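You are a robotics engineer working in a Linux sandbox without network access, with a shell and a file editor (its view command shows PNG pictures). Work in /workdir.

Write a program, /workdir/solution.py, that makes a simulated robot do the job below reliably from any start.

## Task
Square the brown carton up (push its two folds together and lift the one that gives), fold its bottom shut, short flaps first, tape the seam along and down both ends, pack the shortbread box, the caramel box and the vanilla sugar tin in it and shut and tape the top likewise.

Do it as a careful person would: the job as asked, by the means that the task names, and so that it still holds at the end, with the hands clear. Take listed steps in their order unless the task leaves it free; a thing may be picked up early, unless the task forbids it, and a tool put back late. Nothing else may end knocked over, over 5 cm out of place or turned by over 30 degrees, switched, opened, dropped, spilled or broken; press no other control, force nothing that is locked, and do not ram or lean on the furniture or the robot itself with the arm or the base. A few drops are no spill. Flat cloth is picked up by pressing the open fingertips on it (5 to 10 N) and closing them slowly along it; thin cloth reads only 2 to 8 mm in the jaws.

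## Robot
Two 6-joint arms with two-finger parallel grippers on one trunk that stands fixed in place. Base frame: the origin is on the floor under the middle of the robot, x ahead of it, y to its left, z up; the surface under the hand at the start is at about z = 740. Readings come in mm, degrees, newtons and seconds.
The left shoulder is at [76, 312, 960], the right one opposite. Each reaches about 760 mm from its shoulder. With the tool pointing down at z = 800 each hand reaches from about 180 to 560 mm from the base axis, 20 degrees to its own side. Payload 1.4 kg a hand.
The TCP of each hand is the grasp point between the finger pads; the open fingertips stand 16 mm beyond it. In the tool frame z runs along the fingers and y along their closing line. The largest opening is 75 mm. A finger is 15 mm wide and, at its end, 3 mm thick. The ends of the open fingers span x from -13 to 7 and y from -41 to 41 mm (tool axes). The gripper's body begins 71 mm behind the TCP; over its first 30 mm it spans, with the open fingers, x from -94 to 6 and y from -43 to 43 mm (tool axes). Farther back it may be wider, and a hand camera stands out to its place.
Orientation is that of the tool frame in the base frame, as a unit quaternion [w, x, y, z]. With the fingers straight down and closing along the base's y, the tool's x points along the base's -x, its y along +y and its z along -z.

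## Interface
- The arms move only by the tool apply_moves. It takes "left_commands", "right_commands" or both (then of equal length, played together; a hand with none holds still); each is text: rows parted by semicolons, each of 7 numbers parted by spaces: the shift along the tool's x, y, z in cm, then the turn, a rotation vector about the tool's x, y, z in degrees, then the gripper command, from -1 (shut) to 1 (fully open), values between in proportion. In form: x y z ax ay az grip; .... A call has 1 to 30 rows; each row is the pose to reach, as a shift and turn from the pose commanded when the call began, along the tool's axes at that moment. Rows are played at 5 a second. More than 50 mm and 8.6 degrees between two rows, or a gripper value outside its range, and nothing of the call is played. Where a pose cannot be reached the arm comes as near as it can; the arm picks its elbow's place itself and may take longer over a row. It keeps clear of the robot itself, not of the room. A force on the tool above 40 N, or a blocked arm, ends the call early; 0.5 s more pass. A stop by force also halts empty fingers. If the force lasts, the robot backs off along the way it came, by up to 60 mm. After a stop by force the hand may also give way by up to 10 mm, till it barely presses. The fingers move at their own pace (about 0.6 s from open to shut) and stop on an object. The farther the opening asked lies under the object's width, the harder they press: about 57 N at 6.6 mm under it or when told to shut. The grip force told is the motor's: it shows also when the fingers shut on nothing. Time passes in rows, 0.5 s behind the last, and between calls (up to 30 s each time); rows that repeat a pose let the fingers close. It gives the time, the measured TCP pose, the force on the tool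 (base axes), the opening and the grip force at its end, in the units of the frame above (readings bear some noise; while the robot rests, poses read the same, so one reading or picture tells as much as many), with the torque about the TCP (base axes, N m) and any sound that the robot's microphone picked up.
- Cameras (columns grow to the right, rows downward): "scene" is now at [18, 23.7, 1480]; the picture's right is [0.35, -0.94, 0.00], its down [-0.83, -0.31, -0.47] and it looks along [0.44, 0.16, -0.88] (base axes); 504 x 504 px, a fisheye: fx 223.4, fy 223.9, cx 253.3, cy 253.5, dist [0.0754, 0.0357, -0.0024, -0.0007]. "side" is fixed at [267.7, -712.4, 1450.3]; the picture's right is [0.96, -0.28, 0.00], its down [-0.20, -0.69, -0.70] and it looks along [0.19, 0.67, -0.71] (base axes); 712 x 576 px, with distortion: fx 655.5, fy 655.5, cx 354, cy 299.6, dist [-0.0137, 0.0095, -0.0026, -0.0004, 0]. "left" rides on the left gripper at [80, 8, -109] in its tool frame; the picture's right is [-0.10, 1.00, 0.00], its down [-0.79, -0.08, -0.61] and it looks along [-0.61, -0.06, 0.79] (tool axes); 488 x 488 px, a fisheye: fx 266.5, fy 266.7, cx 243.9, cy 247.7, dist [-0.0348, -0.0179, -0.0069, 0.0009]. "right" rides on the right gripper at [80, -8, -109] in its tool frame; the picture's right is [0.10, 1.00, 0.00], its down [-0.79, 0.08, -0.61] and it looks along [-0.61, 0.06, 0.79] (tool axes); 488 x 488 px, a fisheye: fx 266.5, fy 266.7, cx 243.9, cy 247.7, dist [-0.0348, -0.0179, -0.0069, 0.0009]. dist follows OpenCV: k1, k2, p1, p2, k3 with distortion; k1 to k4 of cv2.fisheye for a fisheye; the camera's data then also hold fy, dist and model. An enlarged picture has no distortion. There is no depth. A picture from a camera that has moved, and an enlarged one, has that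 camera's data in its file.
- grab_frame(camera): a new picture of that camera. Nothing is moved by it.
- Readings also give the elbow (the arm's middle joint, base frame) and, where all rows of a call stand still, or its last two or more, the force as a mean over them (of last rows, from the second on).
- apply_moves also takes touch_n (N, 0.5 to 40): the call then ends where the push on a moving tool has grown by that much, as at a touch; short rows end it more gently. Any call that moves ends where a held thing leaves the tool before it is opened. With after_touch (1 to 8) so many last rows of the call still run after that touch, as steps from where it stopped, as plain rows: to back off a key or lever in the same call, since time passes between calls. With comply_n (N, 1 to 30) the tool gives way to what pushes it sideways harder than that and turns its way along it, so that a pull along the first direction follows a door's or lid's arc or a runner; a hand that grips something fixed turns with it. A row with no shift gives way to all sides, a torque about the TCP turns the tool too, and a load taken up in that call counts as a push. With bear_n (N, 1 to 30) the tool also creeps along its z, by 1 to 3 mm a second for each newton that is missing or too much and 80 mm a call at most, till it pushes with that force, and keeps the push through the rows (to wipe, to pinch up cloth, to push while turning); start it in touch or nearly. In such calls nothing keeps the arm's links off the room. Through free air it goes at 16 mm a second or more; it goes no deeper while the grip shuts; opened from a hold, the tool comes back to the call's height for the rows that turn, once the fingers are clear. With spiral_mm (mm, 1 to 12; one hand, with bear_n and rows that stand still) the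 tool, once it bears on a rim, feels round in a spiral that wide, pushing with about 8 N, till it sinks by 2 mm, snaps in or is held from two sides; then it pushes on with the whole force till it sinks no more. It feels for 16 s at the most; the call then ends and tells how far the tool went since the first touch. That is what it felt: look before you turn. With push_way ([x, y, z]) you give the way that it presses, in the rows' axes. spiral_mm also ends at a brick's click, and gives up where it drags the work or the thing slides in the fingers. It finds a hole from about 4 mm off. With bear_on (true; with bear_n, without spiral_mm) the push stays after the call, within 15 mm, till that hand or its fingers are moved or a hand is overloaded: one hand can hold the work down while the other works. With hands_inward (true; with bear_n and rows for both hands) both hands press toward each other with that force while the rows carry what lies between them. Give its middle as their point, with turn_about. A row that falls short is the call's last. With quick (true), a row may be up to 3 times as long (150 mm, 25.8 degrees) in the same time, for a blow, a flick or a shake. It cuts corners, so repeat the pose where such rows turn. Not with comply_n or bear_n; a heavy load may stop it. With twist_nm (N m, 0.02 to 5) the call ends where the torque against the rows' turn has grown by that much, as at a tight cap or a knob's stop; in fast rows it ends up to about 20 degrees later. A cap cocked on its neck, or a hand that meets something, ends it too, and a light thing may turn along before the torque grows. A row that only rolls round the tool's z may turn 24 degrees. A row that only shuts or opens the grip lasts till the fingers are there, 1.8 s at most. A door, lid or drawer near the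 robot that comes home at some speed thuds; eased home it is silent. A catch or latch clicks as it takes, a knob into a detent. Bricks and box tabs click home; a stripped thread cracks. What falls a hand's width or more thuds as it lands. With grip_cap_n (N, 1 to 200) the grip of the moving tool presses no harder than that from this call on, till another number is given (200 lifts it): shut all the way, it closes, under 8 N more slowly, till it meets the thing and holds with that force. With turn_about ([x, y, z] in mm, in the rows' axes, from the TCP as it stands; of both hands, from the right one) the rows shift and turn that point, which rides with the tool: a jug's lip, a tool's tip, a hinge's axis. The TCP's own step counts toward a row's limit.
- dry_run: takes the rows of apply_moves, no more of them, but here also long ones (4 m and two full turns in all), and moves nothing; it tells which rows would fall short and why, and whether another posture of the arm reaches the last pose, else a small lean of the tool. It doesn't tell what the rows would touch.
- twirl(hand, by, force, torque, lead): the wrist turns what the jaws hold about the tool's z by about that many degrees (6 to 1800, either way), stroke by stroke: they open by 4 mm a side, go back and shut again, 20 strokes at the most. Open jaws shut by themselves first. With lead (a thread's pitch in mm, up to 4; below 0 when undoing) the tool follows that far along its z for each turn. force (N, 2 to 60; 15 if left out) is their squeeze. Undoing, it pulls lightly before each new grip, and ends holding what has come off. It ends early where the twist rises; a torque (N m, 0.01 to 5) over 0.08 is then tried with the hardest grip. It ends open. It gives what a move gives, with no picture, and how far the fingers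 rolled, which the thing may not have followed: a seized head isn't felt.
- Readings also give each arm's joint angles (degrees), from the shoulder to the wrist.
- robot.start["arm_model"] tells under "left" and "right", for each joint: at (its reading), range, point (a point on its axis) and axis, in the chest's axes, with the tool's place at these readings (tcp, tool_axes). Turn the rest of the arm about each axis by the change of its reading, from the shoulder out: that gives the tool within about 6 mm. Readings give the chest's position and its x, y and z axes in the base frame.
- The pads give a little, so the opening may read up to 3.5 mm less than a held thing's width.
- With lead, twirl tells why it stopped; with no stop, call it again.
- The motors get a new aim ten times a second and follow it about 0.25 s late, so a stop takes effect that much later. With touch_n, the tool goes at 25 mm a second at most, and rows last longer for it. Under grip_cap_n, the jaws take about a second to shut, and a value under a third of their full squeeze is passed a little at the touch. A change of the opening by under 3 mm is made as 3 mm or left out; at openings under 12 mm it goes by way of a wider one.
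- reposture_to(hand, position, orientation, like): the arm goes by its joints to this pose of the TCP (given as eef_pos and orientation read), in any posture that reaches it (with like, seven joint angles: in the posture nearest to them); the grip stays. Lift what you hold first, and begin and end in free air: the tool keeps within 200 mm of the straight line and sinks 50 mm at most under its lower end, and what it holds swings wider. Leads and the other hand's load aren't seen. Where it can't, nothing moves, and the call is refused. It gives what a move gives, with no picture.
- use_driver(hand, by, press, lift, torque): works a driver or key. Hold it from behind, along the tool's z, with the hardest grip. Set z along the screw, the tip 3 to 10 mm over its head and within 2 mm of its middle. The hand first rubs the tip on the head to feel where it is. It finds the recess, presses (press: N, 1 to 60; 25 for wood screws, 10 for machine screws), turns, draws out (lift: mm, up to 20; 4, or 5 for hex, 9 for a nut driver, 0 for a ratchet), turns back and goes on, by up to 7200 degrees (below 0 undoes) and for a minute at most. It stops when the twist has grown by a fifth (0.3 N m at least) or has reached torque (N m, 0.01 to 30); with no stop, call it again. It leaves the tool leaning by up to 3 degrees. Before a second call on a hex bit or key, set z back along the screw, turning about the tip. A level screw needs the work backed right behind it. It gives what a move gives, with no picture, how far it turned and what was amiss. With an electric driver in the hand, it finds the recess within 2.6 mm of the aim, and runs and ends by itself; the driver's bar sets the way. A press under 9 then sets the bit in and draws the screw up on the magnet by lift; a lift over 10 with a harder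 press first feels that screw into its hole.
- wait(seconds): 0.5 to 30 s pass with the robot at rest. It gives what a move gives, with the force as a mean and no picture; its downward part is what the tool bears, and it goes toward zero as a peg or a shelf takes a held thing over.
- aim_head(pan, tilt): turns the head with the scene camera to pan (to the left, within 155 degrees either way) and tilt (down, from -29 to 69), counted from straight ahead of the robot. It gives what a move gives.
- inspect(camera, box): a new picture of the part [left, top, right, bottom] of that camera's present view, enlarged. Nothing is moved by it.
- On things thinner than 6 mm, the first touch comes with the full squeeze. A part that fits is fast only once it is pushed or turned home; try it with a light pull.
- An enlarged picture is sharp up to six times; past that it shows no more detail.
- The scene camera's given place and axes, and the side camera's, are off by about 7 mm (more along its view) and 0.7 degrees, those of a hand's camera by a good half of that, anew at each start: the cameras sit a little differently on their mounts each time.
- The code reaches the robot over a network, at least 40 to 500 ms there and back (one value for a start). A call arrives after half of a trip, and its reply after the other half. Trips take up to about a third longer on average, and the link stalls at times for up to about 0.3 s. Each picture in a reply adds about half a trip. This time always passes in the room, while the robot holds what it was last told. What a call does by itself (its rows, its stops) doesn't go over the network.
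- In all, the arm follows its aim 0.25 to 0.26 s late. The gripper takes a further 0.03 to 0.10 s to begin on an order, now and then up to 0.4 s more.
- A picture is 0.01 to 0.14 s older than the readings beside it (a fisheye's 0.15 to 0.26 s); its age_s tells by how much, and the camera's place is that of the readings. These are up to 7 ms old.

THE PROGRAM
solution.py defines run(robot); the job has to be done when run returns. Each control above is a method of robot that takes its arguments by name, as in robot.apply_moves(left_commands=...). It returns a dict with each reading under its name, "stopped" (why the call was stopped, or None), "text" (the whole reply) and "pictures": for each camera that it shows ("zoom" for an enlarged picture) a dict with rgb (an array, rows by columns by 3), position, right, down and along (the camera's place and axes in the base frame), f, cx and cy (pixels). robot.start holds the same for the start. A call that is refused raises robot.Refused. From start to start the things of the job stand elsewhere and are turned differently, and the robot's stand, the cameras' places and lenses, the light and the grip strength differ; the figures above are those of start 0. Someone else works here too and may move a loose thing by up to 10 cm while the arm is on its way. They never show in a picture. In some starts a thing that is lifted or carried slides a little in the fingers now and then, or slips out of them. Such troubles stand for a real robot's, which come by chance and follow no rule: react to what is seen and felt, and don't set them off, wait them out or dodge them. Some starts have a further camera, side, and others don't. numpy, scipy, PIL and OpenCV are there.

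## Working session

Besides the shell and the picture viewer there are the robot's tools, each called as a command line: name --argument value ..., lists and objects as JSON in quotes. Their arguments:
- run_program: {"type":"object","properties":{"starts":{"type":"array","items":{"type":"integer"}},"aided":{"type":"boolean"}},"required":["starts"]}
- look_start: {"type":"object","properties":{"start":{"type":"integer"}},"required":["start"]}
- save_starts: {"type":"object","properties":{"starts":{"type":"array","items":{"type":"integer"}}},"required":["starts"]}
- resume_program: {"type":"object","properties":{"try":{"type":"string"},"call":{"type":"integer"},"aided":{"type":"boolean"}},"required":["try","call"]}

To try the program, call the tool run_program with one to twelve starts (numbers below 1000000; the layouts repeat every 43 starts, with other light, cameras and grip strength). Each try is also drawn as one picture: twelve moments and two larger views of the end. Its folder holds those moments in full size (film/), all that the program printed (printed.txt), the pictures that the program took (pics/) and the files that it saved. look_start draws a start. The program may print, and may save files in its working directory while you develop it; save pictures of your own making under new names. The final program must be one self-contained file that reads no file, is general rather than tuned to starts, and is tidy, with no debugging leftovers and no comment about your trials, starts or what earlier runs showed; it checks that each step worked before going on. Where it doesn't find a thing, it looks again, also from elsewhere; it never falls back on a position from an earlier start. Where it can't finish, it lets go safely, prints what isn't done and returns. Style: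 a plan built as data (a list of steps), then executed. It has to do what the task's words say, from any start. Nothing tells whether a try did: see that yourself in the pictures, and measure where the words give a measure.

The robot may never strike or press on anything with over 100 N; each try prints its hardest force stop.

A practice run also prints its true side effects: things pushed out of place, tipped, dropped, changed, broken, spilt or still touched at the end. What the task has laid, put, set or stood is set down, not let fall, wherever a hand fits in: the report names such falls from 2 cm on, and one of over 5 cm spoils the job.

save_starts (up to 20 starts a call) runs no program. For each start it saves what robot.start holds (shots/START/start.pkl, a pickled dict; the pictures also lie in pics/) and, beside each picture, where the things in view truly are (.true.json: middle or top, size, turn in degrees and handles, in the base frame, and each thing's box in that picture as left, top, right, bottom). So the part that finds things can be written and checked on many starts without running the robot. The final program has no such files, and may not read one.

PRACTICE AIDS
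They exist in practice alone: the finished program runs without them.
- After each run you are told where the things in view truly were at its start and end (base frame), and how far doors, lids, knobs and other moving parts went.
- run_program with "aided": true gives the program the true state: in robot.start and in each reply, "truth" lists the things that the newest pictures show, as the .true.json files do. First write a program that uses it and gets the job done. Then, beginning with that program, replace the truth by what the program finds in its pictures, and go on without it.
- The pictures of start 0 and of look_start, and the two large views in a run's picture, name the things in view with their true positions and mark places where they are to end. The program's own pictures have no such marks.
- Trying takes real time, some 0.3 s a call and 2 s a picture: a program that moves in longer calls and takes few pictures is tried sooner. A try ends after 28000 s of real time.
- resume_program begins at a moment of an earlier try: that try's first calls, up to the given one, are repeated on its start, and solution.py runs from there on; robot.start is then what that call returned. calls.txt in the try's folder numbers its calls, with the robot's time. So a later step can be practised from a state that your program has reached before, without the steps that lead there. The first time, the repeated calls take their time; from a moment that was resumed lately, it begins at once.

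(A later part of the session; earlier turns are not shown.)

```bash
cd /workdir/dev; cat strokes.py plan.py
```

```text
# ---------------------------------------------------------------- the carton
#
# A standing carton's frame lies in the middle of its walls' upper rim, with x along the seam to the
# robot's left. Its sides count from there: 0 left end, 1 near side, 2 right end, 3 far side.
# A lying carton's frame lies on the table under its middle, with x from its open end away.

HALF = (112.0, 76.5)
WALL, FLAP, CARD = 101.0, 75.0, 3.0
TALL, SHORT = WALL + FLAP + 0.5, WALL + CARD
PINCH_OPENING = 64.0
FINGERS = np.array([(x, side * y, z) for x, y, z in ((-4, 3, TIP), (7, 3, TIP), (-50, 15, -34), (7, 15, -34))
                    for side in (1, -1)])


def hinge(carton, side):
    """A frame on the middle of a flap's crease: x outward, y along the crease."""
    return (carton * Pose(R=turn(Z, 90 * side))).along(HALF[side % 2], 0, 0)


def on_flap(crease, angle, radius, along=0.0):
    return crease.at(-radius * sin(angle), along, radius * cos(angle))


def flap_panel(side, angle):
    crease, half = hinge(Pose(), side).along(0.5, 0, 1.5 * (side % 2)), HALF[1 - side % 2] - 1.5
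    return crease.at(0, -half, 0), 2 * half * crease.R[:, 1], on_flap(crease, angle, FLAP) - crease.p


def carton_panels(flaps, height, skew=90):
    walls = [(crease.at(1.5, -half, 0), 2 * half * crease.R[:, 1], -height * Z)
             for side in range(4) for crease, half in [(hinge(Pose(), side), HALF[1 - side % 2] + 1.5)]]
    shear = np.array([X, (cos(skew), sin(skew), 0), Z])
    return [np.array(panel) @ shear for panel in walls + [flap_panel(side, angle) for side, angle in enumerate(flaps)]]


def tube_panels(skew, length=TALL + FLAP):
    """The lying, open carton, with its ends' walls raised to an angle."""
    rise = 2 * HALF[1] * vec(0, -cos(skew), sin(skew))
    corners = [vec(-length / 2, y, 3) for y in (HALF[0], -HALF[0])]
    corners += [corners[1] + rise, corners[0] + rise]
    return [(a, b - a, length * X) for a, b in zip(corners, corners[1:] + corners[:1])]


def ground(carton):
    """The frame on the table under a standing carton, with x away from the robot."""
    return flat_pose(*carton.p[:2], TABLE, carton.yaw - 90)


def standing(place, height):
    return flat_pose(*place.p[:2], TABLE + height, place.yaw + 90)


def finger(flat, along, y, z, lean, tilt):
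    """Shut fingers beside a lying carton, leaning their tips to its left and forward."""
    return tip_at(flat.at(along, y, z), flat.R @ turn(Y, -tilt) @ turn(X, lean) @ DOWN)


def drag_strokes(flat, goal, along, tilt):
    """Slides the flat carton under a fingertip of each hand."""
    way = (goal.p - flat.p) / max(np.linalg.norm(goal.p - flat.p), 1)
    return {hand: [Key(finger(frame, along, 110 * s - 75, z, -20 * s, tilt), push * (0.7 * pull * way - Z))
                   for frame, z, push, pull in ((flat, 60, 0, 0), (flat, 15, 0, 0), (flat, 3, 4, 0), (goal, 3, 4, 1),
                                                (goal, 3, 2, 0), (goal, 60, 0, 0))] for hand, s in SIGN.items()}


def beside_fold(flat, hand, gap, z, along, tilt):
    return finger(flat, along, *((HALF[0] + gap, z, -18) if hand == "left" else (-265 - gap, z, 0)), tilt)


def squeeze_strokes(flat, along, tilt):
    """Pushes the flat carton's folds together and follows the right one up."""
    left, right = ([Key(beside_fold(flat, hand, -25, 60, along, tilt))] for hand in HANDS)
    for push, angle, lean in ((4, 0, 0), (9, 1, 0), (15, 4, 0), (20, 6, 0), (23, 8, 0), (19, 15, 0), (8, 28, 0), (4, 45, 0),
                              (3, 60, -3), (3, 75, -6), (2, 85, -9), (2, 95, -10)):
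        y, z = -112 - 152 * cos(angle), (152 - angle / 4) * sin(angle)
        left.append(Key(finger(flat, along, 111 + angle / 20, 0, -18 - angle / 6, tilt), -push * flat.R[:, 1] - 4 * Z))
        right.append(Key(finger(flat, along, y, z, lean, tilt), push * flat.R[:, 1] - max(0, 3 - angle) * Z))
    for y, z in ((-170, 135), (-205, 132), (-250, 150)):
        left.append(Key(finger(flat, along, 118, 4, -30, tilt)))
        right.append(Key(finger(flat, along, y, z, 0, tilt)))
    return {"left": left, "right": right}


def overturn_strokes(tube, skew, shift, along, tilt):
    """Raises the leaning walls by their crest and tips them over so far that they spring back to square.

    The left hand keeps the carton from sliding until the crest can be pressed down.
    """
    def crest(angle, slid, out=0.0, push=0.0, pin=0.0):
        point = tube.at(along, -112 - slid - 150 * cos(angle), 4 + 150 * sin(angle))
        R = tube.R @ turn(Y, -tilt) @ turn(X, np.interp(angle, (50, 95), (0, -42))) @ DOWN
        force = tube.R @ (push * vec(0, sin(angle), cos(angle)) + pin * vec(0, cos(angle), -sin(angle)))
        return Key(Pose(point - R @ vec(0, 7 + out, -14), R), force, point)

    def foot(y, z, lean=-30, push=0.0):
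        return Key(finger(tube, along, y, z, lean, tilt), -push * tube.R[:, 1])

    left = [foot(135, 50), foot(124, 10), foot(117, 6)]
    right = [Key(crest(skew, 0, 25).pose.moved(50 * Z)), crest(skew, 0, 25), crest(skew, 0, 5)]
    for angle, share, push, pin in ((50, 0.1, 1.5, 0), (70, 0.5, 2.5, 0), (88, 1, 3, 1), (100, 1, 3, 7)):
        if angle > skew + 5 or pin > 1:
            left.append(foot(111 - share * shift, 7, min(-30, -0.45 * angle), push / sin(angle) + 0.5))
            right.append(crest(angle, share * shift, 0, push, pin))
    over = [crest(angle, shift, out, push, pin) for angle, out, push, pin in (
        (112, 0, 2.5, 6), (128, 0, 3, 4), (115, 0, 1, 0), (100, 0, 0, 0), (88, 0, 0, 0), (85, 40, 0, 0))]
    return {"left": left, "right": right}, foot(135 - shift, 90, -45), over


def laid(height):
    """A standing carton's frame in that of the same carton lying on its near side."""
    return Pose(((FLAP - height) / 2, 0, HALF[1] + 1.5), aim(-X, Y))


def tipped(carton, height, angle):
    """A standing carton tipped about the lower edge of its near side."""
    return carton.turned(carton.R[:, 0], -angle, carton.at(0, HALF[1] + 1.5, -height))


def raising(lying, goal, height, bend, sag):
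    """The carton's poses from lying to standing at a goal, each with the angle by which the pinched flap is bent outward.

    To spare the wrist, the flap is bent outward at the start and may sag inward at the end.
    """
    risen = tipped(lying * laid(height), height, -90)
    return [(tipped(risen.blend(goal, share), height, 90 - angle).moved(lift * Z), flap) for angle, share, lift, flap in (
        (0, 0, 0, bend), (28, 0, 2, max(10, bend - 24)), (50, 0.5, 24, 10), (78 - sag, 1, 26, 12), (78 - sag, 1, 0, 12),
        (90, 1, -1, -sag))]


def shifting(carton, goal):
    return [(carton.blend(goal, share).moved(lift * Z), 0) for share, lift in ((0, 0), (0, 14), (0.5, 14), (1, 14), (1, -1))]


def flap_grip(carton, side, facing, roll, along, bend=0.0, flap=None):
    """The tool pinching a flap: facing one way along the crease, leaning along it by roll, and bent outward.

    The flap is bent as far as the tool, unless an angle is given for it.
    """
    point = on_flap(hinge(carton, side), -(bend if flap is None else flap), FLAP - 23, along)
    return Pose(point, hinge(carton, side).R @ turn(Y, bend) @ turn(X, roll) @ aim(-Z, facing * Y))


def pinch_stroke(path, side, grip):
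    """Comes on to a flap, pinches it and carries the carton along a path."""
    (start, bend), balls = path[0], hand_balls(PINCH_OPENING)[:14]
    reaching = flap_grip(start, side, *grip, bend, 0)
    centres = hinge(start, side).local(reaching.at(balls[:, :3]))
    depth = FLAP - np.min((centres[:, 2] - balls[:, 3])[(centres[:, 0] < 0) & (np.abs(centres[:, 1]) < HALF[0] + 10)])
    outside = reaching.moved((depth + 16) * start.R[:, 2])
    keys = [flap_grip(pose, side, *grip, flap) for pose, flap in path]
    return [outside.moved(60 * (1 - start.R[2, 2]) * Z), outside, reaching, *keys[:-1], Key(keys[-1], -2 * Z),
            keys[-1].moved(50 * Z - 22 * keys[-1].R[:, 2])]


def rolling(start, goal, half, follow):
    """A box rolled away from the robot on to its far face: rows of its pose and of how far the hands have turned.

    Start and goal lie on the table under its middle, with x forward; half is its half length and half height.
    The hands follow it up to an angle; then its edge is set down and the table turns it the rest of the way.
    """
    def posed(angle, share, lift):
        forward = half[1] * (sin(angle) - 1) - half[0] * cos(angle)
        middle = share * forward * X + (half[0] * sin(angle) + half[1] * cos(angle) + lift) * Z
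        return start.blend(goal, share) * Pose(middle, turn(Y, angle)), min(angle, follow)

    last = min(follow, 80)
    return [posed(*row) for row in ((0, 0, 0), (8, 0, 10), (last / 2, 0.45, 14), (last, 1, 12), (last, 1, 0),
                                    (45 + last / 2, 1, -2), (90, 1, -4))]


def sliding(start, goal, half):
    return [(start.blend(goal, share).moved((half[1] + lift) * Z), 0) for share, lift in ((0, 0), (0.1, 4), (1, 4), (1, -2))]


def clamp_stroke(hand, path, roll, lean, tilt):
    """One hand's part in clamping the carton's ends between the fingertips and taking it along a path."""
    s = SIGN[hand]

    def key(row, gap, push, lift=0.0):
        pose, turned = row
        seam = pose.R[:, 1]
        R = np.column_stack([cross(seam, Z), seam, Z]) @ turn(Y, turned - tilt) @ turn(X, -s * lean) @ turn(Z, s * roll)
        return Key(tip_at(pose.at(12, s * (HALF[0] + 4 + gap), 18) + lift * Z, R @ DOWN), -s * push * seam)

    return [key(path[0], 40, 0, 40), key(path[0], 14, 0), key(path[0], 0, 2), *(key(row, 0, 7) for row in path),
            key(path[-1], 3, 0, 4), key(path[-1], 35, 0, 25)]


def fold_stroke(carton, side, last, roll, tilt, slope):
    """Folds a flap to an angle by pressing down, first on its rim with a slope of the shut fingers, then with their tips.

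    The hand is rolled about itself and tilted along the crease; it leans inward as far as the slope asks.
    """
    crease, long = hinge(carton, side), side % 2
    R = turn(X, tilt) @ turn(Z, roll) @ aim(-Z, X)
    slopes = np.radians(np.arange(120))
    reach = -FINGERS @ R.T @ np.array([np.sin(slopes), 0 * slopes, np.cos(slopes)])
    own = np.argmax(reach[4:].max(0) >= reach[:4].max(0))
    end, root = FINGERS[reach[:4, own].argmax()], FINGERS[4 + reach[4:, own].argmax()]
    R = turn(Y, slope - own) @ R
    flank = end + 22 * (root - end) / np.linalg.norm((R @ (root - end))[::2])
    along = np.clip(R[1] @ (end - vec(-25, 0, -60)), -45, 45)
    keys = []
    for angle, push, lift in ((0, 0, 25), (2, 1, 0), (20, 5, 0), (42, 6, 0), (90 - slope, 6, 0), (82, 6, 0), (92, 6, 0),
                              ((90 + last) / 2, 6, 0), (last, 7, 0)):
        if angle <= 90 - slope:
            touching, radius = flank, FLAP
        else:
            touching, radius = min(FINGERS[:4], key=lambda corner: R @ corner @ vec(cos(angle), 0, sin(angle))), 53
        point = on_flap(crease, angle, radius, along + R[1] @ (touching - end)) + (lift + CARD * long) * Z
        keys.append(Key(Pose(point - crease.R @ R @ touching, crease.R @ R), -push * (1 + 0.4 * long) * Z, point))
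    return keys


# ---------------------------------------------------------------- the tape gun
#
# Its frame has x from the handle to the roller and z up as it lies on its side.

GUN_WEIGHT = 4.3
GUN_BALLS = np.array([(a, -18, 0, 17) for a in range(-140, -10, 25)]
                     + [(43 + 32 * cos(t), 6 + 32 * sin(t), c, 24) for t in range(0, 360, 45) for c in (-8, 8)]
                     + [(a, b, c, 14) for a, b in ((100, -35), (125, -35), (140, -49)) for c in (-16, 16)], float)


def gun_grip(lean, working=True):
    """The tool on the handle, in the gun's frame; for work its camera looks toward the roll."""
    return Pose((-48 if working else -55, -18, 0), turn(Y, -lean) @ aim(-Z, X if working else -X))


def gun_balls(grip):
    return [np.column_stack([grip.local(GUN_BALLS[:, :3]), GUN_BALLS[:, 3]])]


def gun_at(carton, along, up, slant):
    """The gun over the seam's line, with its roller at a place and its handle rising at a slant."""
    R = turn(Y, -slant) @ np.column_stack([-X, Z, Y])
    return carton * Pose(vec(along, 0, up) - R @ GUN_ROLLER, R)


def tape_stroke(carton, grip, places):
    """Keys from rows of the roller's place, the slant and the pushes along the seam and down."""
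    return [Key(gun_at(carton, along, up, slant) * grip, carton.R @ vec(forward, 0, -down), carton.at(along, 0, up))
            for along, up, slant, forward, down in places]


UP_THE_END = ((-150, -55, 110, 0, 0), (-123, -55, 110, 4, 0), (-123, -5, 105, 4, 0), (-122, 12, 95, 2, 0),
              (-110, 22, 85, 0, 0), (-98, 19, 80, 0, 1), (-92, 16, 80, 1, 5), (-55, 16, 80, 1, 7))
ALONG_THE_SEAM = ((-20, 16, 65, 1, 7), (20, 16, 50, 1, 7), (60, 16, 42, 1, 7), (95, 16, 38, 1, 7))
DOWN_THE_END = ((112, 17, 36, 0, 1), (126, 5, 35, 0, 0), (124, -10, 35, -2, 0), (123, -55, 35, -4, 0),
                (123, -55, 58, -4, 0))


def hold_stroke(carton, pitch, yaw):
    """Presses both long flaps down near the left end, with a fingertip on each."""
    R = carton.R @ turn(Z, yaw) @ turn(Y, 90 - pitch) @ aim(-Z, X)
    return [Key(Pose(carton.at(75, 0, up) - R @ vec(5, 0, TIP), R), -push * Z)
            for up, push in ((75, 0), (45, 0), (25, 8), (8, 15), (4, 18))]


def pin_stroke(carton, roll, along, lean, heading):
    """Pins the carton to the table with a fingertip beside the seam."""
    R = carton.R @ turn(Z, heading) @ turn(Y, lean) @ turn(Z, roll) @ DOWN
    return [Key(tip_at(carton.at(along, -56, up), R), -push * Z) for up, push in ((45, 0), (10, 0), (6, 15))]


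# ---------------------------------------------------------------- choosing how and where

AMPLE, ENOUGH = 15.0, 3.0


def poses_of(keys):
    return [key if isinstance(key, Pose) else key.pose for key in keys]


class Planner:
    """Picks, among the ways to do a thing, one that the arms reach with room to spare."""

    def __init__(self, bench):
        self.bench = bench

    def ease(self, hand, keys, opening=0.0, carried=(), beside=(), panels=(), ignore=()):
        """The least of the joints' margins (degrees) and of the room around the arm, weighted alike.

        The arm is to keep clear of the other hand's poses beside it, and all but the fingers' ends of the panels.
        """
        least = AMPLE
        for pose in poses_of(keys):
            least = min(least, margin(hand, pose))
            if least < 0:
                return -50.0
        least = min(least, *(margin(hand, aim_of(hand, key)) + 4 for key in keys))
        postures = [joints_for(hand, pose) for pose in poses_of(keys)]
        arm = arm_balls(hand, postures, np.vstack([hand_balls(opening)[6:], *carried]))
        boxes = [box for name, box in self.bench.boxes.items() if name not in ("carton", *ignore)]
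        room = [clearance(arm, boxes).min()]
        room += [clearance(arm, (), arm_balls(other(hand), joints_for(other(hand), pose), hand_balls(25))).min()
                 for pose in poses_of(beside)]
        room += [2 * (panel_distance(arm[0], *panel) - arm[1]).min() for panel in panels]
        return min(least, min(room) / 1.5 + 3)

    def both(self, strokes):
        return min(self.ease(hand, keys) for hand, keys in strokes.items())

    @staticmethod
    def best(options, judge, wanted=AMPLE):
        """The ease of the first option that is as easy as wanted, or else of the easiest, and that option."""
        best = -math.inf, None
        for option in options:
            best = max(best, (judge(*option), option), key=lambda pair: pair[0])
            if best[0] >= wanted:
                break
        return best

    def footing(self, frame, half, ignore=(), overhang=10):
        """How far a rectangle on the table stays from the table's edge and from the things on it."""
        rim = frame.at(outline(-vec(*half, 0), 2 * half[0] * X, 2 * half[1] * Y, 15)[:, :3]) * (1, 1, 0) + (TABLE + 5) * Z
        return min(rim[:, 0].min() - self.bench.edge + overhang,
                   *(box_distance(rim, *box).min() for name, box in self.bench.boxes.items()
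                     if name not in ("carton", *ignore)))

    def folding(self, carton, side, wanted=AMPLE):
        """The hand with which to fold a flap, and its roll, tilt and slope."""
        options = product(HANDS, range(-90, 91, 15), range(-45, 46, 15), (25, 35))
        options = sorted(options, key=lambda how: abs(how[1]) / 3 + abs(how[2]) + abs(how[3] - 35 + 10 * (side % 2)))
        last = 95 if side % 2 else 132
        panels = placed([flap_panel(k, 0 if k % 2 else 85) for k in range(4) if k % 2 != side % 2], carton)
        return self.best(options, lambda hand, *how: self.ease(
            hand, fold_stroke(carton, side, last, *how)[::4], panels=panels), wanted)

    def taping(self, carton, wanted=AMPLE):
        """The ease of the whole run with the gun, the lean of the grip on it, and how the left hand holds and pins."""
        def running(lean):
            return self.ease("right", tape_stroke(carton, gun_grip(lean), UP_THE_END + ALONG_THE_SEAM + DOWN_THE_END),
                             22, gun_balls(gun_grip(lean)), ignore=["gun"])

        def helping(stroke, places):
            ease = self.ease("left", stroke[::2], ignore=["gun"])
            return ease if ease < 0 else min(ease, self.ease(
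                "right", tape_stroke(carton, grip, places), 22, gun_balls(grip), stroke[-1:], ignore=["gun"]))

        least, (lean,) = self.best([(15,), (25,), (5,), (35,)], running, wanted)
        if least < ENOUGH:
            return least, None
        grip = gun_grip(lean)
        held, hold = self.best(product((60, 70, 50), (0, -20, 20)),
                               lambda *how: helping(hold_stroke(carton, *how), UP_THE_END[::7]), wanted)
        pinned, pin = self.best(product((215, 320, 180, 260), (75, 45, 100, 20), (60, 72, 48), (-25, -40)),
                                lambda *how: helping(pin_stroke(carton, *how), DOWN_THE_END[::2]), wanted)
        return min(least, held, pinned), (lean, hold, pin)

    def sealing(self, carton, wanted):
        least = self.taping(carton, wanted)[0]
        for side in range(4):
            least = min(least, self.folding(carton, side, wanted)[0]) if least > ENOUGH else least
        return least

    def sealing_place(self, height):
        """A free place where all flaps can be folded and taped."""
        usual = flat_pose(430, -175, TABLE + height, 115)
        places = [flat_pose(x, y, TABLE + height, heading) for x in range(340, 520, 20) for y in range(-270, -90, 20)
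                  for heading in (105, 115, 125)]
        places = [(place, self.footing(place, vec(*HALF) + 2))
                  for place in sorted(places, key=lambda place: np.dot(usual.gap(place), (1, 3)))]
        ease, (place, _) = self.best([(place, room) for place, room in places if room > 10][:80],
                                     lambda place, room: min(self.sealing(place, 12), room / 2), 12)
        if ease < 0:
            raise Trouble("there is no place to seal the carton at")
        return place

    def elbow_room(self, flat, along):
        """The room around the flat carton, and for a finger beside each of its folds."""
        left, right = (self.footing(flat.along(along, y, 0), (25, 2)) for y in (112, -265))
        return min(left - 8, right - 6, self.footing(flat.along(0, -75, 0), (126, 186), overhang=35) + 3)

    def squeezing(self, flat):
        """How easily the flat carton is squeezed where it lies, and where and with what tilt the fingers do it."""
        return self.best(product((0, -25, 25), (15, 25, 5, 35)), lambda along, tilt: min(
            self.elbow_room(flat, along), self.both(squeeze_strokes(flat, along, tilt))), 12)

    def flat_place(self, flat):
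        """Where to slide the flat carton, so that it can be squeezed and later be raised by its near end."""
        def room(place):
            return min((place.at(0, -60, 0)[0] - 365) / 5, self.elbow_room(place, 0), 9)

        def judge(place):
            return min(room(place), self.squeezing(place)[0])

        places = [flat.moved(vec(x, y, 0)).turned(Z, yaw, flat.at(x, y - 75, 0))
                  for x in range(-60, 101, 20) for y in range(-48, 49, 6) for yaw in (0, -8, 8)]
        places.sort(key=lambda place: np.dot(flat.gap(place), (1, 4)) - 30 * room(place))
        ease, (place,) = self.best(zip(places[:40]), judge, room(places[0]) - 1)
        return flat if judge(flat) > ease - 3 else place

    def overturning(self, tube, skew):
        """How far to slide the leaning carton while tipping it over, and where and with what tilt the fingers do it."""
        def judge(shift, *how):
            strokes, away, over = overturn_strokes(tube, skew, shift, *how)
            room = self.footing(tube.along(0, 22 - shift, 0), (126, HALF[0] + 22))
            return min(room + 10, self.both(strokes), self.ease("left", [away]), self.ease("right", over))

        shifts = sorted((100, 65, 35, 0), key=lambda shift: abs(tube.p[1] - shift + 160))
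        return self.best(product(shifts, (0, -25, 25), (15, 25, 5, 35)), judge, 8)

    @staticmethod
    def flap_grips(side, bend):
        """The grips on a flap with which the hand stays clear of the carton, before and after it shuts."""
        def room(grip, flap, opening):
            balls = hand_balls(opening)
            centres = flap_grip(Pose(), side, *grip, bend, flap).at(balls[:, :3])
            return min((panel_distance(centres, *panel) - balls[:, 3])[14 * (k == 4 + side and not opening):].min()
                       for k, panel in enumerate(carton_panels([-flap * (k == side) for k in range(4)], TALL)))

        grips = [(facing, roll, -share * roll) for roll in sorted(range(-70, 71, 10), key=abs)
                 for facing in (1, -1) for share in (0.4, 1.0)]
        return [grip for grip in grips if min(room(grip, 0, PINCH_OPENING), room(grip, bend, 0)) > 2]

    def raising(self, lying, height, goal):
        """The place, a goal or one near it, at which to stand the carton up, and the hand and its grip on the upper flap."""
        def keys(place, grip, bend, sag=0):
            return pinch_stroke(raising(lying, place, height, bend, sag), 3, grip)

        def judge(place, hand, grip, bend, sag):
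            return min(self.ease(hand, keys(place, grip, bend, sag)[4:], 30), starts[hand, grip, bend]) - sag / 12

        starts = {(hand, grip, bend): self.ease(hand, keys(goal, grip, bend)[:4], PINCH_OPENING) - bend / 15 - abs(grip[2]) / 40
                  for bend in (15, 28, 40, 50) for grip in self.flap_grips(3, bend) for hand in HANDS}
        hows = sorted(starts, key=starts.get, reverse=True)
        hows = [how for how in hows if starts[how] > min(4, starts[hows[0]] - 2)]
        places = [flat_pose(x, y, TABLE + height, heading) for x in range(290, 460, 25) for y in range(-280, 30, 35)
                  for heading in (80, 95, 110)]
        places = [place for place in sorted(places, key=lambda place: np.dot(goal.gap(place), (1, 2)))
                  if self.footing(place, vec(*HALF) + 2) > 14]
        return self.best([(goal, *how, sag) for sag in (0, 12) for how in hows]
                         + [(place, *how, sag) for sag in (0, 12) for place in places[:30] for how in hows[:12]], judge, 4)

    def shifting(self, carton, goal):
        """The hand, the upright flap and the grip on it that carry the standing carton to a place."""
        options = [(hand, side, grip) for side in (1, 3, 0, 2) for grip in self.flap_grips(side, 0) for hand in HANDS]
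        return self.best(options, lambda hand, *how: self.ease(hand, pinch_stroke(shifting(carton, goal), *how), 30), 10)

    def clamping(self, path, half, wanted=10):
        """The ease of clamping the carton along a path, and how each hand is turned for it."""
        def judge(hand, *how):
            keys = clamp_stroke(hand, path, *how)
            ease = self.ease(hand, keys[-1:2:-2] + keys[:2])
            for (pose, _), key in ((path[0], keys[3]), (path[-1], keys[-3])) if ease > 0 else ():
                room = box_distance(key.pose.at(balls[:, :3]), pose, vec(half[0], HALF[0], half[1])) - balls[:, 3]
                ease = min(ease, room.min() + 4)
            return ease

        balls, turned, least, hows = hand_balls(0)[6:], path[-1][1], AMPLE, {}
        options = list(product((0, 30, 60, -30, 90, -60, 120, -90), (45, 35, 60), range(turned // 2, turned + 40, 15)))
        for hand in HANDS[::-1]:
            ease, hows[hand] = self.best(options, lambda *how: judge(hand, *how), wanted)
            least = min(least, ease)
            if least < 0:
                break
        return least, hows

    def rolling(self, start, half, goal, follows):
        """The way to roll the carton over, if possible on to a goal, else to a free place near it."""
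        places = [flat_pose(x, y, TABLE, yaw) for x in range(310, 500, 30) for y in range(-260, -10, 30) for yaw in (-10, 5, 20)]
        places = [place for place in [goal] + sorted(places, key=lambda place: np.dot(goal.gap(place), (1, 3)))
                  if self.footing(place, (half[1], HALF[0] + 2)) > 8]
        paths = [(rolling(start, place, half, follow),) for place in places[:25] for follow in follows]
        ease, (path,) = self.best(paths, lambda path: self.clamping(path, half)[0], 7)
        if ease < 0:
            raise Trouble("the carton's ends are out of reach")
        return path
```

```bash
cd /workdir/dev; cat bench.py job.py things.py
```

```text
# ---------------------------------------------------------------- the bench

SURVEY_POSTURES = ((-4, 16, 107, 75, 40, -28), (-12, 5, 135, 25, 36, 48), (17, -26, 146, -3, 41, 58),
                   (20, -17, 149, 7, 90, 78), (54, 22, 107, 48, 144, 19), (45, 38, 75, 65, 113, -9),
                   (54, 51, 49, 62, 95, 40), (56, -26, 98, 78, 99, 16), (31, -1, 123, 19, 129, -31),
                   (67, 11, 118, 48, 114, -94))


class Bench:
    """What is known of the table and the things on it, and the looks that keep it up to date."""

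    def __init__(self, rig):
        self.rig, self.boxes = rig, rig.boxes
        self.edge, self.edges = None, None
        self.carton, self.height, self.flaps = None, TALL, [0.0] * 4
        self.skew, self.length = 0.0, TALL + FLAP

    def aside(self, *hands, wide=False):
        """Takes hands out of the head's view."""
        for hand in hands:
            s = SIGN[hand]
            self.rig.travel(hand, Pose((200, 560 * s, 1000), turn(Z, 60 * s) @ DOWN) if wide
                            else Pose((290, 390 * s, 1000), DOWN))

    def calibrate(self):
        rig = self.rig
        rig.adopt(rig.bias, Pose())
        self.boxes.update(low=(Pose((450, 0, 780)), vec(300, 700, 40)), high=(Pose((720, 0, 890)), vec(220, 700, 150)))
        rig.set_jaws(75, *HANDS)
        self.aside(*HANDS, wide=True)
        rig.call("aim_head", pan=0, tilt=58)
        rig.look()
        views = [rig.look(vec(450, y, TABLE), radius) for y, radius in ((-120, 340), (270, 350), (-480, 385))]
        shots = []
        for hand in HANDS:
            for q in SURVEY_POSTURES:
                rig.travel(hand, rig.bias[hand].true(tool_at(hand, q)))
                view = rig.snapshot(hand)
                shots.append((hand, rig.read(hand), view))
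            self.aside(hand, wide=True)
        rig.adopt(*calibrate(views, shots))

    def survey(self):
        """Finds the table's edge, the leaflet, and the goods and the gun with their boards."""
        self.aside(*HANDS, wide=True)
        view = self.rig.look()
        self.edge = table_edge(view)
        score, foot, lean = find_leaflet(Edges(view))
        if score < 0.5:
            raise Trouble("the leaflet was not found")
        sheet = vec(22, LEAFLET_WIDTH / 2, LEAFLET_HEIGHT / 2)
        self.boxes["leaflet"] = (foot * Pose(R=turn(Y, lean))).along(20, 0, sheet[2]), sheet
        middle = [self.find_goods(name, view) for name in GOODS][1]
        for name, size, load in (("goods board", GOODS_BOARD, middle), ("gun board", GUN_BOARD, self.find_gun(view))):
            guess = flat_pose(*load.p[:2], TABLE + size[2] / 2, load.yaw)
            self.boxes[name] = self.find(name, [Shape(block(size / 2)[-1:])], guess, 30, 12, 0.4)[0], size / 2
        for name in ("low", "high"):
            self.boxes.pop(name, None)

    def find(self, name, shapes, guess, shift, swing, needed):
        """The pose of the best of some shapes, and its number; it is sought farther afield if need be."""
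        size = np.linalg.norm(shapes[0].wire[:, :3], axis=1).max()
        for attempt in range(3):
            if attempt:
                self.aside(*HANDS, wide=True)
                shift, swing = max(shift, 125), max(swing, 35)
            view = self.rig.look(guess.p, size + 0.6 * shift) if attempt < 2 else self.look_over(guess.p)
            self.edges = Edges(view)
            fits = [fit(self.edges, shape, guess, shift, swing, 5 + shift / 45) for shape in shapes]
            best = int(np.argmax([score for score, _ in fits]))
            if fits[best][0] > needed:
                return fits[best][1], best
        raise Trouble("the %s was not found" % name)

    def look_over(self, point):
        """A picture of a place by the camera of the nearer hand."""
        hand = "left" if point[1] > 0 else "right"
        out = unit((point - arm_base(hand)) * (1, 1, 0))
        reach = np.clip((point - arm_base(hand)) @ out - 160, 230, 380)
        self.rig.travel(hand, Pose(arm_base(hand) + reach * out + 40 * Z, aim(-Z, -out)))
        view = self.rig.glance(hand)
        self.aside(hand, wide=True)
        return view

    def find_goods(self, name, view=None):
        size, colour = GOODS[name]
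        guess = spot(view or self.rig.look(), colour, BOARD_TOP + 0.7 * size[2])
        pose = self.find(name, [Shape(block(size / 2))], flat_pose(*guess[:2], BOARD_TOP + size[2] / 2, 0), 12, 90, 0.3)[0]
        self.boxes[name] = pose, size / 2
        return pose

    def find_gun(self, view=None, guess=None):
        if guess is None:
            guess, shift = flat_pose(*spot(view or self.rig.look(), RED, 795)[:2], GUN_LEVEL, 0), 120
        else:
            shift = 20
        pose = self.find("tape gun", [GUN], guess, shift, 10 + shift / 4, 0.45)[0]
        self.boxes["gun"] = pose, vec(155, 62, 29)
        return pose

    def note_carton(self, pose, panels):
        corners = np.array([corner + a * u + b * v for corner, u, v in panels for a in (0, 1) for b in (0, 1)])
        low, high = corners.min(0), corners.max(0)
        self.carton, self.boxes["carton"] = pose, (pose.along(*(low + high) / 2), (high - low) / 2)
        return pose

    def find_flat(self):
        """The flat carton, by the middle of the wall that stays on the table."""
        known = self.carton is not None
        guess = self.carton.along(0, -75, 0) if known else flat_pose(410, -150, TABLE, -5)
        pose = self.find("flat carton", [FLAT_CARTON], guess, *((20, 8) if known else (140, 35)), 0.35)[0]
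        return self.note_carton(pose.along(0, 75, 0), tube_panels(2))

    def find_tube(self, skews=None, shift=20):
        """The lying, opened carton; its skew is one of some, or as it was."""
        skews = [self.skew] if skews is None else list(skews)
        pose, best = self.find("lying carton", [Shape(tube_panels(skew, self.length)) for skew in skews], self.carton, shift, 10, 0.38)
        self.skew = skews[best]
        return self.note_carton(pose, tube_panels(self.skew, self.length))

    def find_carton(self, shift=20, skews=None):
        """The standing carton, with its flaps as they are known to be; its skew is one of some, or as it was."""
        skews = [self.skew] if skews is None else list(skews)
        shapes = [Shape(carton_panels(self.flaps, self.height, skew)) for skew in skews]
        pose, best = self.find("carton", shapes, self.carton, shift, shift / 2, 0.26)
        self.skew = skews[best]
        return self.note_carton(pose, shapes[best].panels)

    def measure_flap(self, side, angles):
        """Finds, in the last picture of the carton, which of some angles a flap has come to rest at."""
        def score(angle):
            panels = carton_panels([angle if k == side else self.flaps[k] for k in range(4)], self.height, self.skew)
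            corner, u, v = panels[4 + side]
            wire = np.vstack([line(corner + v, corner + u + v, 4), line(corner, corner + v, 4), line(corner + u, corner + u + v, 4)])
            wire = wire[unhidden(wire[:, :3], self.carton.local(self.edges.view.pose.p), panels)]
            return self.edges.at(self.carton.at(wire[:, :3]), wire[:, 3:] @ self.carton.R.T, 1.5) if len(wire) else 0.0

        self.flaps[side] = max(angles, key=score)
        return self.flaps[side]


# ---------------------------------------------------------------- the steps

class Job:
    def __init__(self, robot):
        self.rig = Rig(robot)
        self.bench = Bench(self.rig)
        self.planner = Planner(self.bench)

    def approach(self, look, plan):
        """Takes hands to where their strokes begin, and anew if the thing has been moved meanwhile."""
        pose = look()
        for attempt in range(4):
            planned, strokes = pose, plan(pose)
            for confirmed in (False, True):
                for hand, keys in strokes.items():
                    self.rig.travel(hand, poses_of(keys)[0])
                if confirmed:
                    return strokes
                pose = look()
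                if np.any(np.array(planned.gap(pose)) > (5, 3)):
                    break
        raise Trouble("the thing does not stay in its place")

    def make_room(self):
        """Slides the flat carton to where a finger fits beside each of its folds."""
        rig, bench, planner = self.rig, self.bench, self.planner
        for attempt in range(3):
            flat = bench.find_flat()
            goal = planner.flat_place(flat)
            if goal is flat:
                return
            how = planner.best(product((0, 30), (20, 10, 0)), lambda *how: planner.both(drag_strokes(flat, goal, *how)))[1]
            rig.set_jaws(0, *HANDS)
            rig.move(self.approach(bench.find_flat, lambda flat: drag_strokes(flat, goal, *how)), step=6)
            bench.carton = goal
            bench.aside(*HANDS)

    def plant(self, hand, flat, how):
        """Sets a fingertip on the table beside a fold; it is there when it stands lower than on the carton."""
        def touch(gap):
            self.rig.go(hand, self.rig.sent[hand].moved(max(0, TABLE + 25 - self.rig.tip(hand)[2]) * Z),
                        beside_fold(flat, hand, gap, 22, *how), step=12)
            self.rig.go(hand, Key(beside_fold(flat, hand, gap, -4, *how), -4 * Z), step=6, hold=1)
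            return self.rig.tip(hand)[2]

        top = touch(-25)
        for gap in (8, 13, 4, 19, 0):
            level = touch(gap)
            if level < top - 3.5:
                return self.rig.correct(hand, (TABLE - level) * Z)
        raise Trouble("no room for a finger beside the carton's %s fold" % hand)

    def squeeze(self):
        rig, bench = self.rig, self.bench
        rig.set_jaws(0, *HANDS)
        how = self.planner.squeezing(bench.find_flat())[1]
        strokes = self.approach(bench.find_flat, lambda flat: squeeze_strokes(flat, *how))
        for hand in HANDS:
            self.plant(hand, bench.carton, how)
        for stage in range(1, 7):
            rig.move({hand: keys[stage:stage + 1] for hand, keys in strokes.items()}, step=8)
            left, right = (bench.carton.local(rig.tip(hand)) for hand in HANDS)
            if left[1] - right[1] < 352 or left[2] > 7:
                raise Trouble("a finger has slipped off its fold")
        rig.move({hand: keys[7:] for hand, keys in strokes.items()}, step=9)
        bench.note_carton(bench.carton, tube_panels(45))
        bench.aside(*HANDS)
        bench.find_tube((2, *range(18, 66, 4)))
        if bench.skew < 15:
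            raise Trouble("the carton has stayed flat")

    def square(self):
        rig, bench = self.rig, self.bench

        def plan(tube):
            self.how = self.planner.overturning(tube, bench.skew)[1]
            return overturn_strokes(tube, bench.skew, *self.how)[0]

        rig.move(self.approach(bench.find_tube, plan), step=9)
        _, away, over = overturn_strokes(bench.carton, bench.skew, *self.how)
        rig.go("left", away, away.pose.moved(130 * Z + 60 * Y))
        rig.go("right", *over[:2], step=7)
        rig.call("wait", seconds=15)
        state('over')
        rig.go("right", *over[2:], step=9)
        bench.note_carton(bench.carton.along(0, -self.how[0], 0), tube_panels(90))
        bench.aside(*HANDS)
        bench.find_tube(range(66, 112, 4), 30)

    def carry(self, look, plan):
        """Pinches a flap and carries the carton by it along a stroke."""
        def opened(pose):
            hand, keys = plan(pose)
            rig.set_jaws(PINCH_OPENING, hand)
            return {hand: keys}

        rig = self.rig
        (hand, keys), = self.approach(look, opened).items()
        rig.go(hand, *keys[1:3], step=10)
        rig.set_jaws(0, hand)
        rig.go(hand, keys[3], step=7, hold=3)
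        if not 0.5 < rig.opening(hand) < 7:
            raise Trouble("the flap is not between the fingers")
        rig.go(hand, *keys[4:-1], step=12); cstate('carried')
        rig.grip(hand, 30)
        rig.go(hand, keys[-1], step=12)
        return hand

    def stand_up(self, height):
        """Raises the lying carton by its upper flap and stands it, with that end up, where it can be sealed."""
        def plan(lying):
            place, hand, grip, bend, sag = planner.raising(lying, height, goal)[1]
            places.append(place)
            return hand, pinch_stroke(raising(lying, place, height, bend, sag), 3, grip)

        bench, planner = self.bench, self.planner
        goal, places = planner.sealing_place(height), []
        hand = self.carry(bench.find_tube, plan)
        bench.height, bench.flaps = height, [0, 0, 0, -8]
        bench.note_carton(places[-1], carton_panels(bench.flaps, height))
        bench.aside(hand)
        bench.find_carton(30, range(74, 103, 4) if height == TALL else None)
        print('far flap',bench.measure_flap(3, range(-30, 16, 2)),'skew',bench.skew)

    def shift(self):
        """Carries the open carton to a place where it can be sealed, unless it stands at one."""
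        def plan(carton):
            hand, *how = planner.shifting(carton, goal)[1]
            return hand, pinch_stroke(shifting(carton, goal), *how)

        bench, planner = self.bench, self.planner
        if planner.sealing(bench.find_carton(), 7) < 7:
            goal = planner.sealing_place(bench.height)
            hand = self.carry(bench.find_carton, plan)
            bench.note_carton(goal, carton_panels(bench.flaps, bench.height))
            bench.aside(hand)
            bench.find_carton()

    def fold(self, side, last):
        rig, bench = self.rig, self.bench

        def plan(carton):
            hand, *how = self.planner.folding(carton, side)[1]
            rig.set_jaws(0, hand)
            return {hand: fold_stroke(carton, side, last, *how)}

        (hand, keys), = self.approach(bench.find_carton, plan).items()
        rig.go(hand, *keys[1:], step=7)
        state('bent')
        if side % 2 == 0:
            rig.call("wait", seconds=20)
        rig.go(hand, *poses_of(keys[6:2:-1]), keys[3].pose.moved(45 * Z), step=12)
        bench.flaps[side] = 47 if side % 2 else 85
        bench.aside(hand)
        bench.find_carton(20, {bench.skew, (bench.skew + 90) / 2, 90})
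        return bench.measure_flap(side, range(-12, 112, 3))


# ---------------------------------------------------------------- the things

BOARD_TOP = TABLE + 9.0
GOODS = {"shortbread box": (vec(130, 55, 40), (220, 25, 0.2)),
         "caramel box": (vec(100, 50, 35), (46, 10, 0.48)),
         "vanilla sugar tin": (vec(85, 55, 38), (148, 45, 0.15))}
RED = (342, 28, 0.36)
GOODS_BOARD, GUN_BOARD = vec(165, 300, 9), vec(350, 190, 9)
LEAFLET_WIDTH, LEAFLET_HEIGHT = 424.0, 305.0
FLAT_CARTON = Shape(wire=np.vstack(
    [line((x, a, 10), (x, b, 10)) for x in (-126, 126) for a, b in ((-185, 35), (39, 186))]
    + [line((-126, y, 5), (126, y, 5)) for y in (-185, 186)]
    + [line((x, y, 10), (x + 75, y, 10), 4) for x in (-126, 51) for y in (35, 39)]))
GUN_LEVEL = BOARD_TOP + 29.0
GUN_HUB, GUN_ROLLER = vec(43, 8, 24), vec(143, -52, 0)
GUN = Shape(wire=np.vstack([ring(GUN_HUB, 37.5), ring(GUN_HUB, 54), ring(GUN_ROLLER + 27 * Z, 11, 2),
                            line((-145, -29, 12), (-20, -29, 12)), line((-145, -5, -12), (-20, -5, -12))]))


def coloured(rgb, colour):
    """Which pixels have a colour, given as its hue, the hue's tolerance and the least saturation."""
    hue, saturation, value = cv2.split(cv2.cvtColor(rgb.astype(np.float32) / 255, cv2.COLOR_RGB2HSV))
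    return (np.abs(wrap(hue - colour[0])) < colour[1]) & (saturation > colour[2]) & (value > 0.12)


def spot(view, colour, z):
    """The middle, taken at a height, of the patch of a colour that stands out most."""
    points = level_grid((200, 750), (-780, 520), z, 3.0)
    mask = coloured(view.sample(points), colour).astype(np.float32)
    patches = cv2.GaussianBlur(mask, (0, 0), 3)
    peak = (cv2.GaussianBlur(mask, (0, 0), 6) - 1.5 * cv2.GaussianBlur(mask, (0, 0), 25)).argmax()
    labels = ndimage.label(patches >= min(0.35, patches.flat[peak]))[0]
    return points[labels == labels.flat[peak]].mean(0)


def table_edge(view):
    """How near to the robot the table's top is seen to reach."""
    points = level_grid((160, 350), (-500, 300), TABLE, 2.0)
    shade = ndimage.gaussian_filter(np.log(view.sample(points)[..., 0] + 10.0), (1, 6))
    rise = np.percentile(shade[6:] - shade[:-6], 30, axis=1)
    return points[np.nonzero(rise > min(0.12, 0.6 * rise.max()))[0].max(), 0, 0] + 2.0


def find_leaflet(edges):
    def sheet(lean):
        return Shape([(vec(0, -LEAFLET_WIDTH / 2, 0), LEAFLET_WIDTH * Y, turn(Y, lean) @ Z * LEAFLET_HEIGHT)])

    return max((fit(edges, sheet(lean), flat_pose(650, -150, TABLE + 2, 0), 200, 25, 12) + (lean,)
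                for lean in range(24, 42, 3)), key=lambda result: result[0])
```

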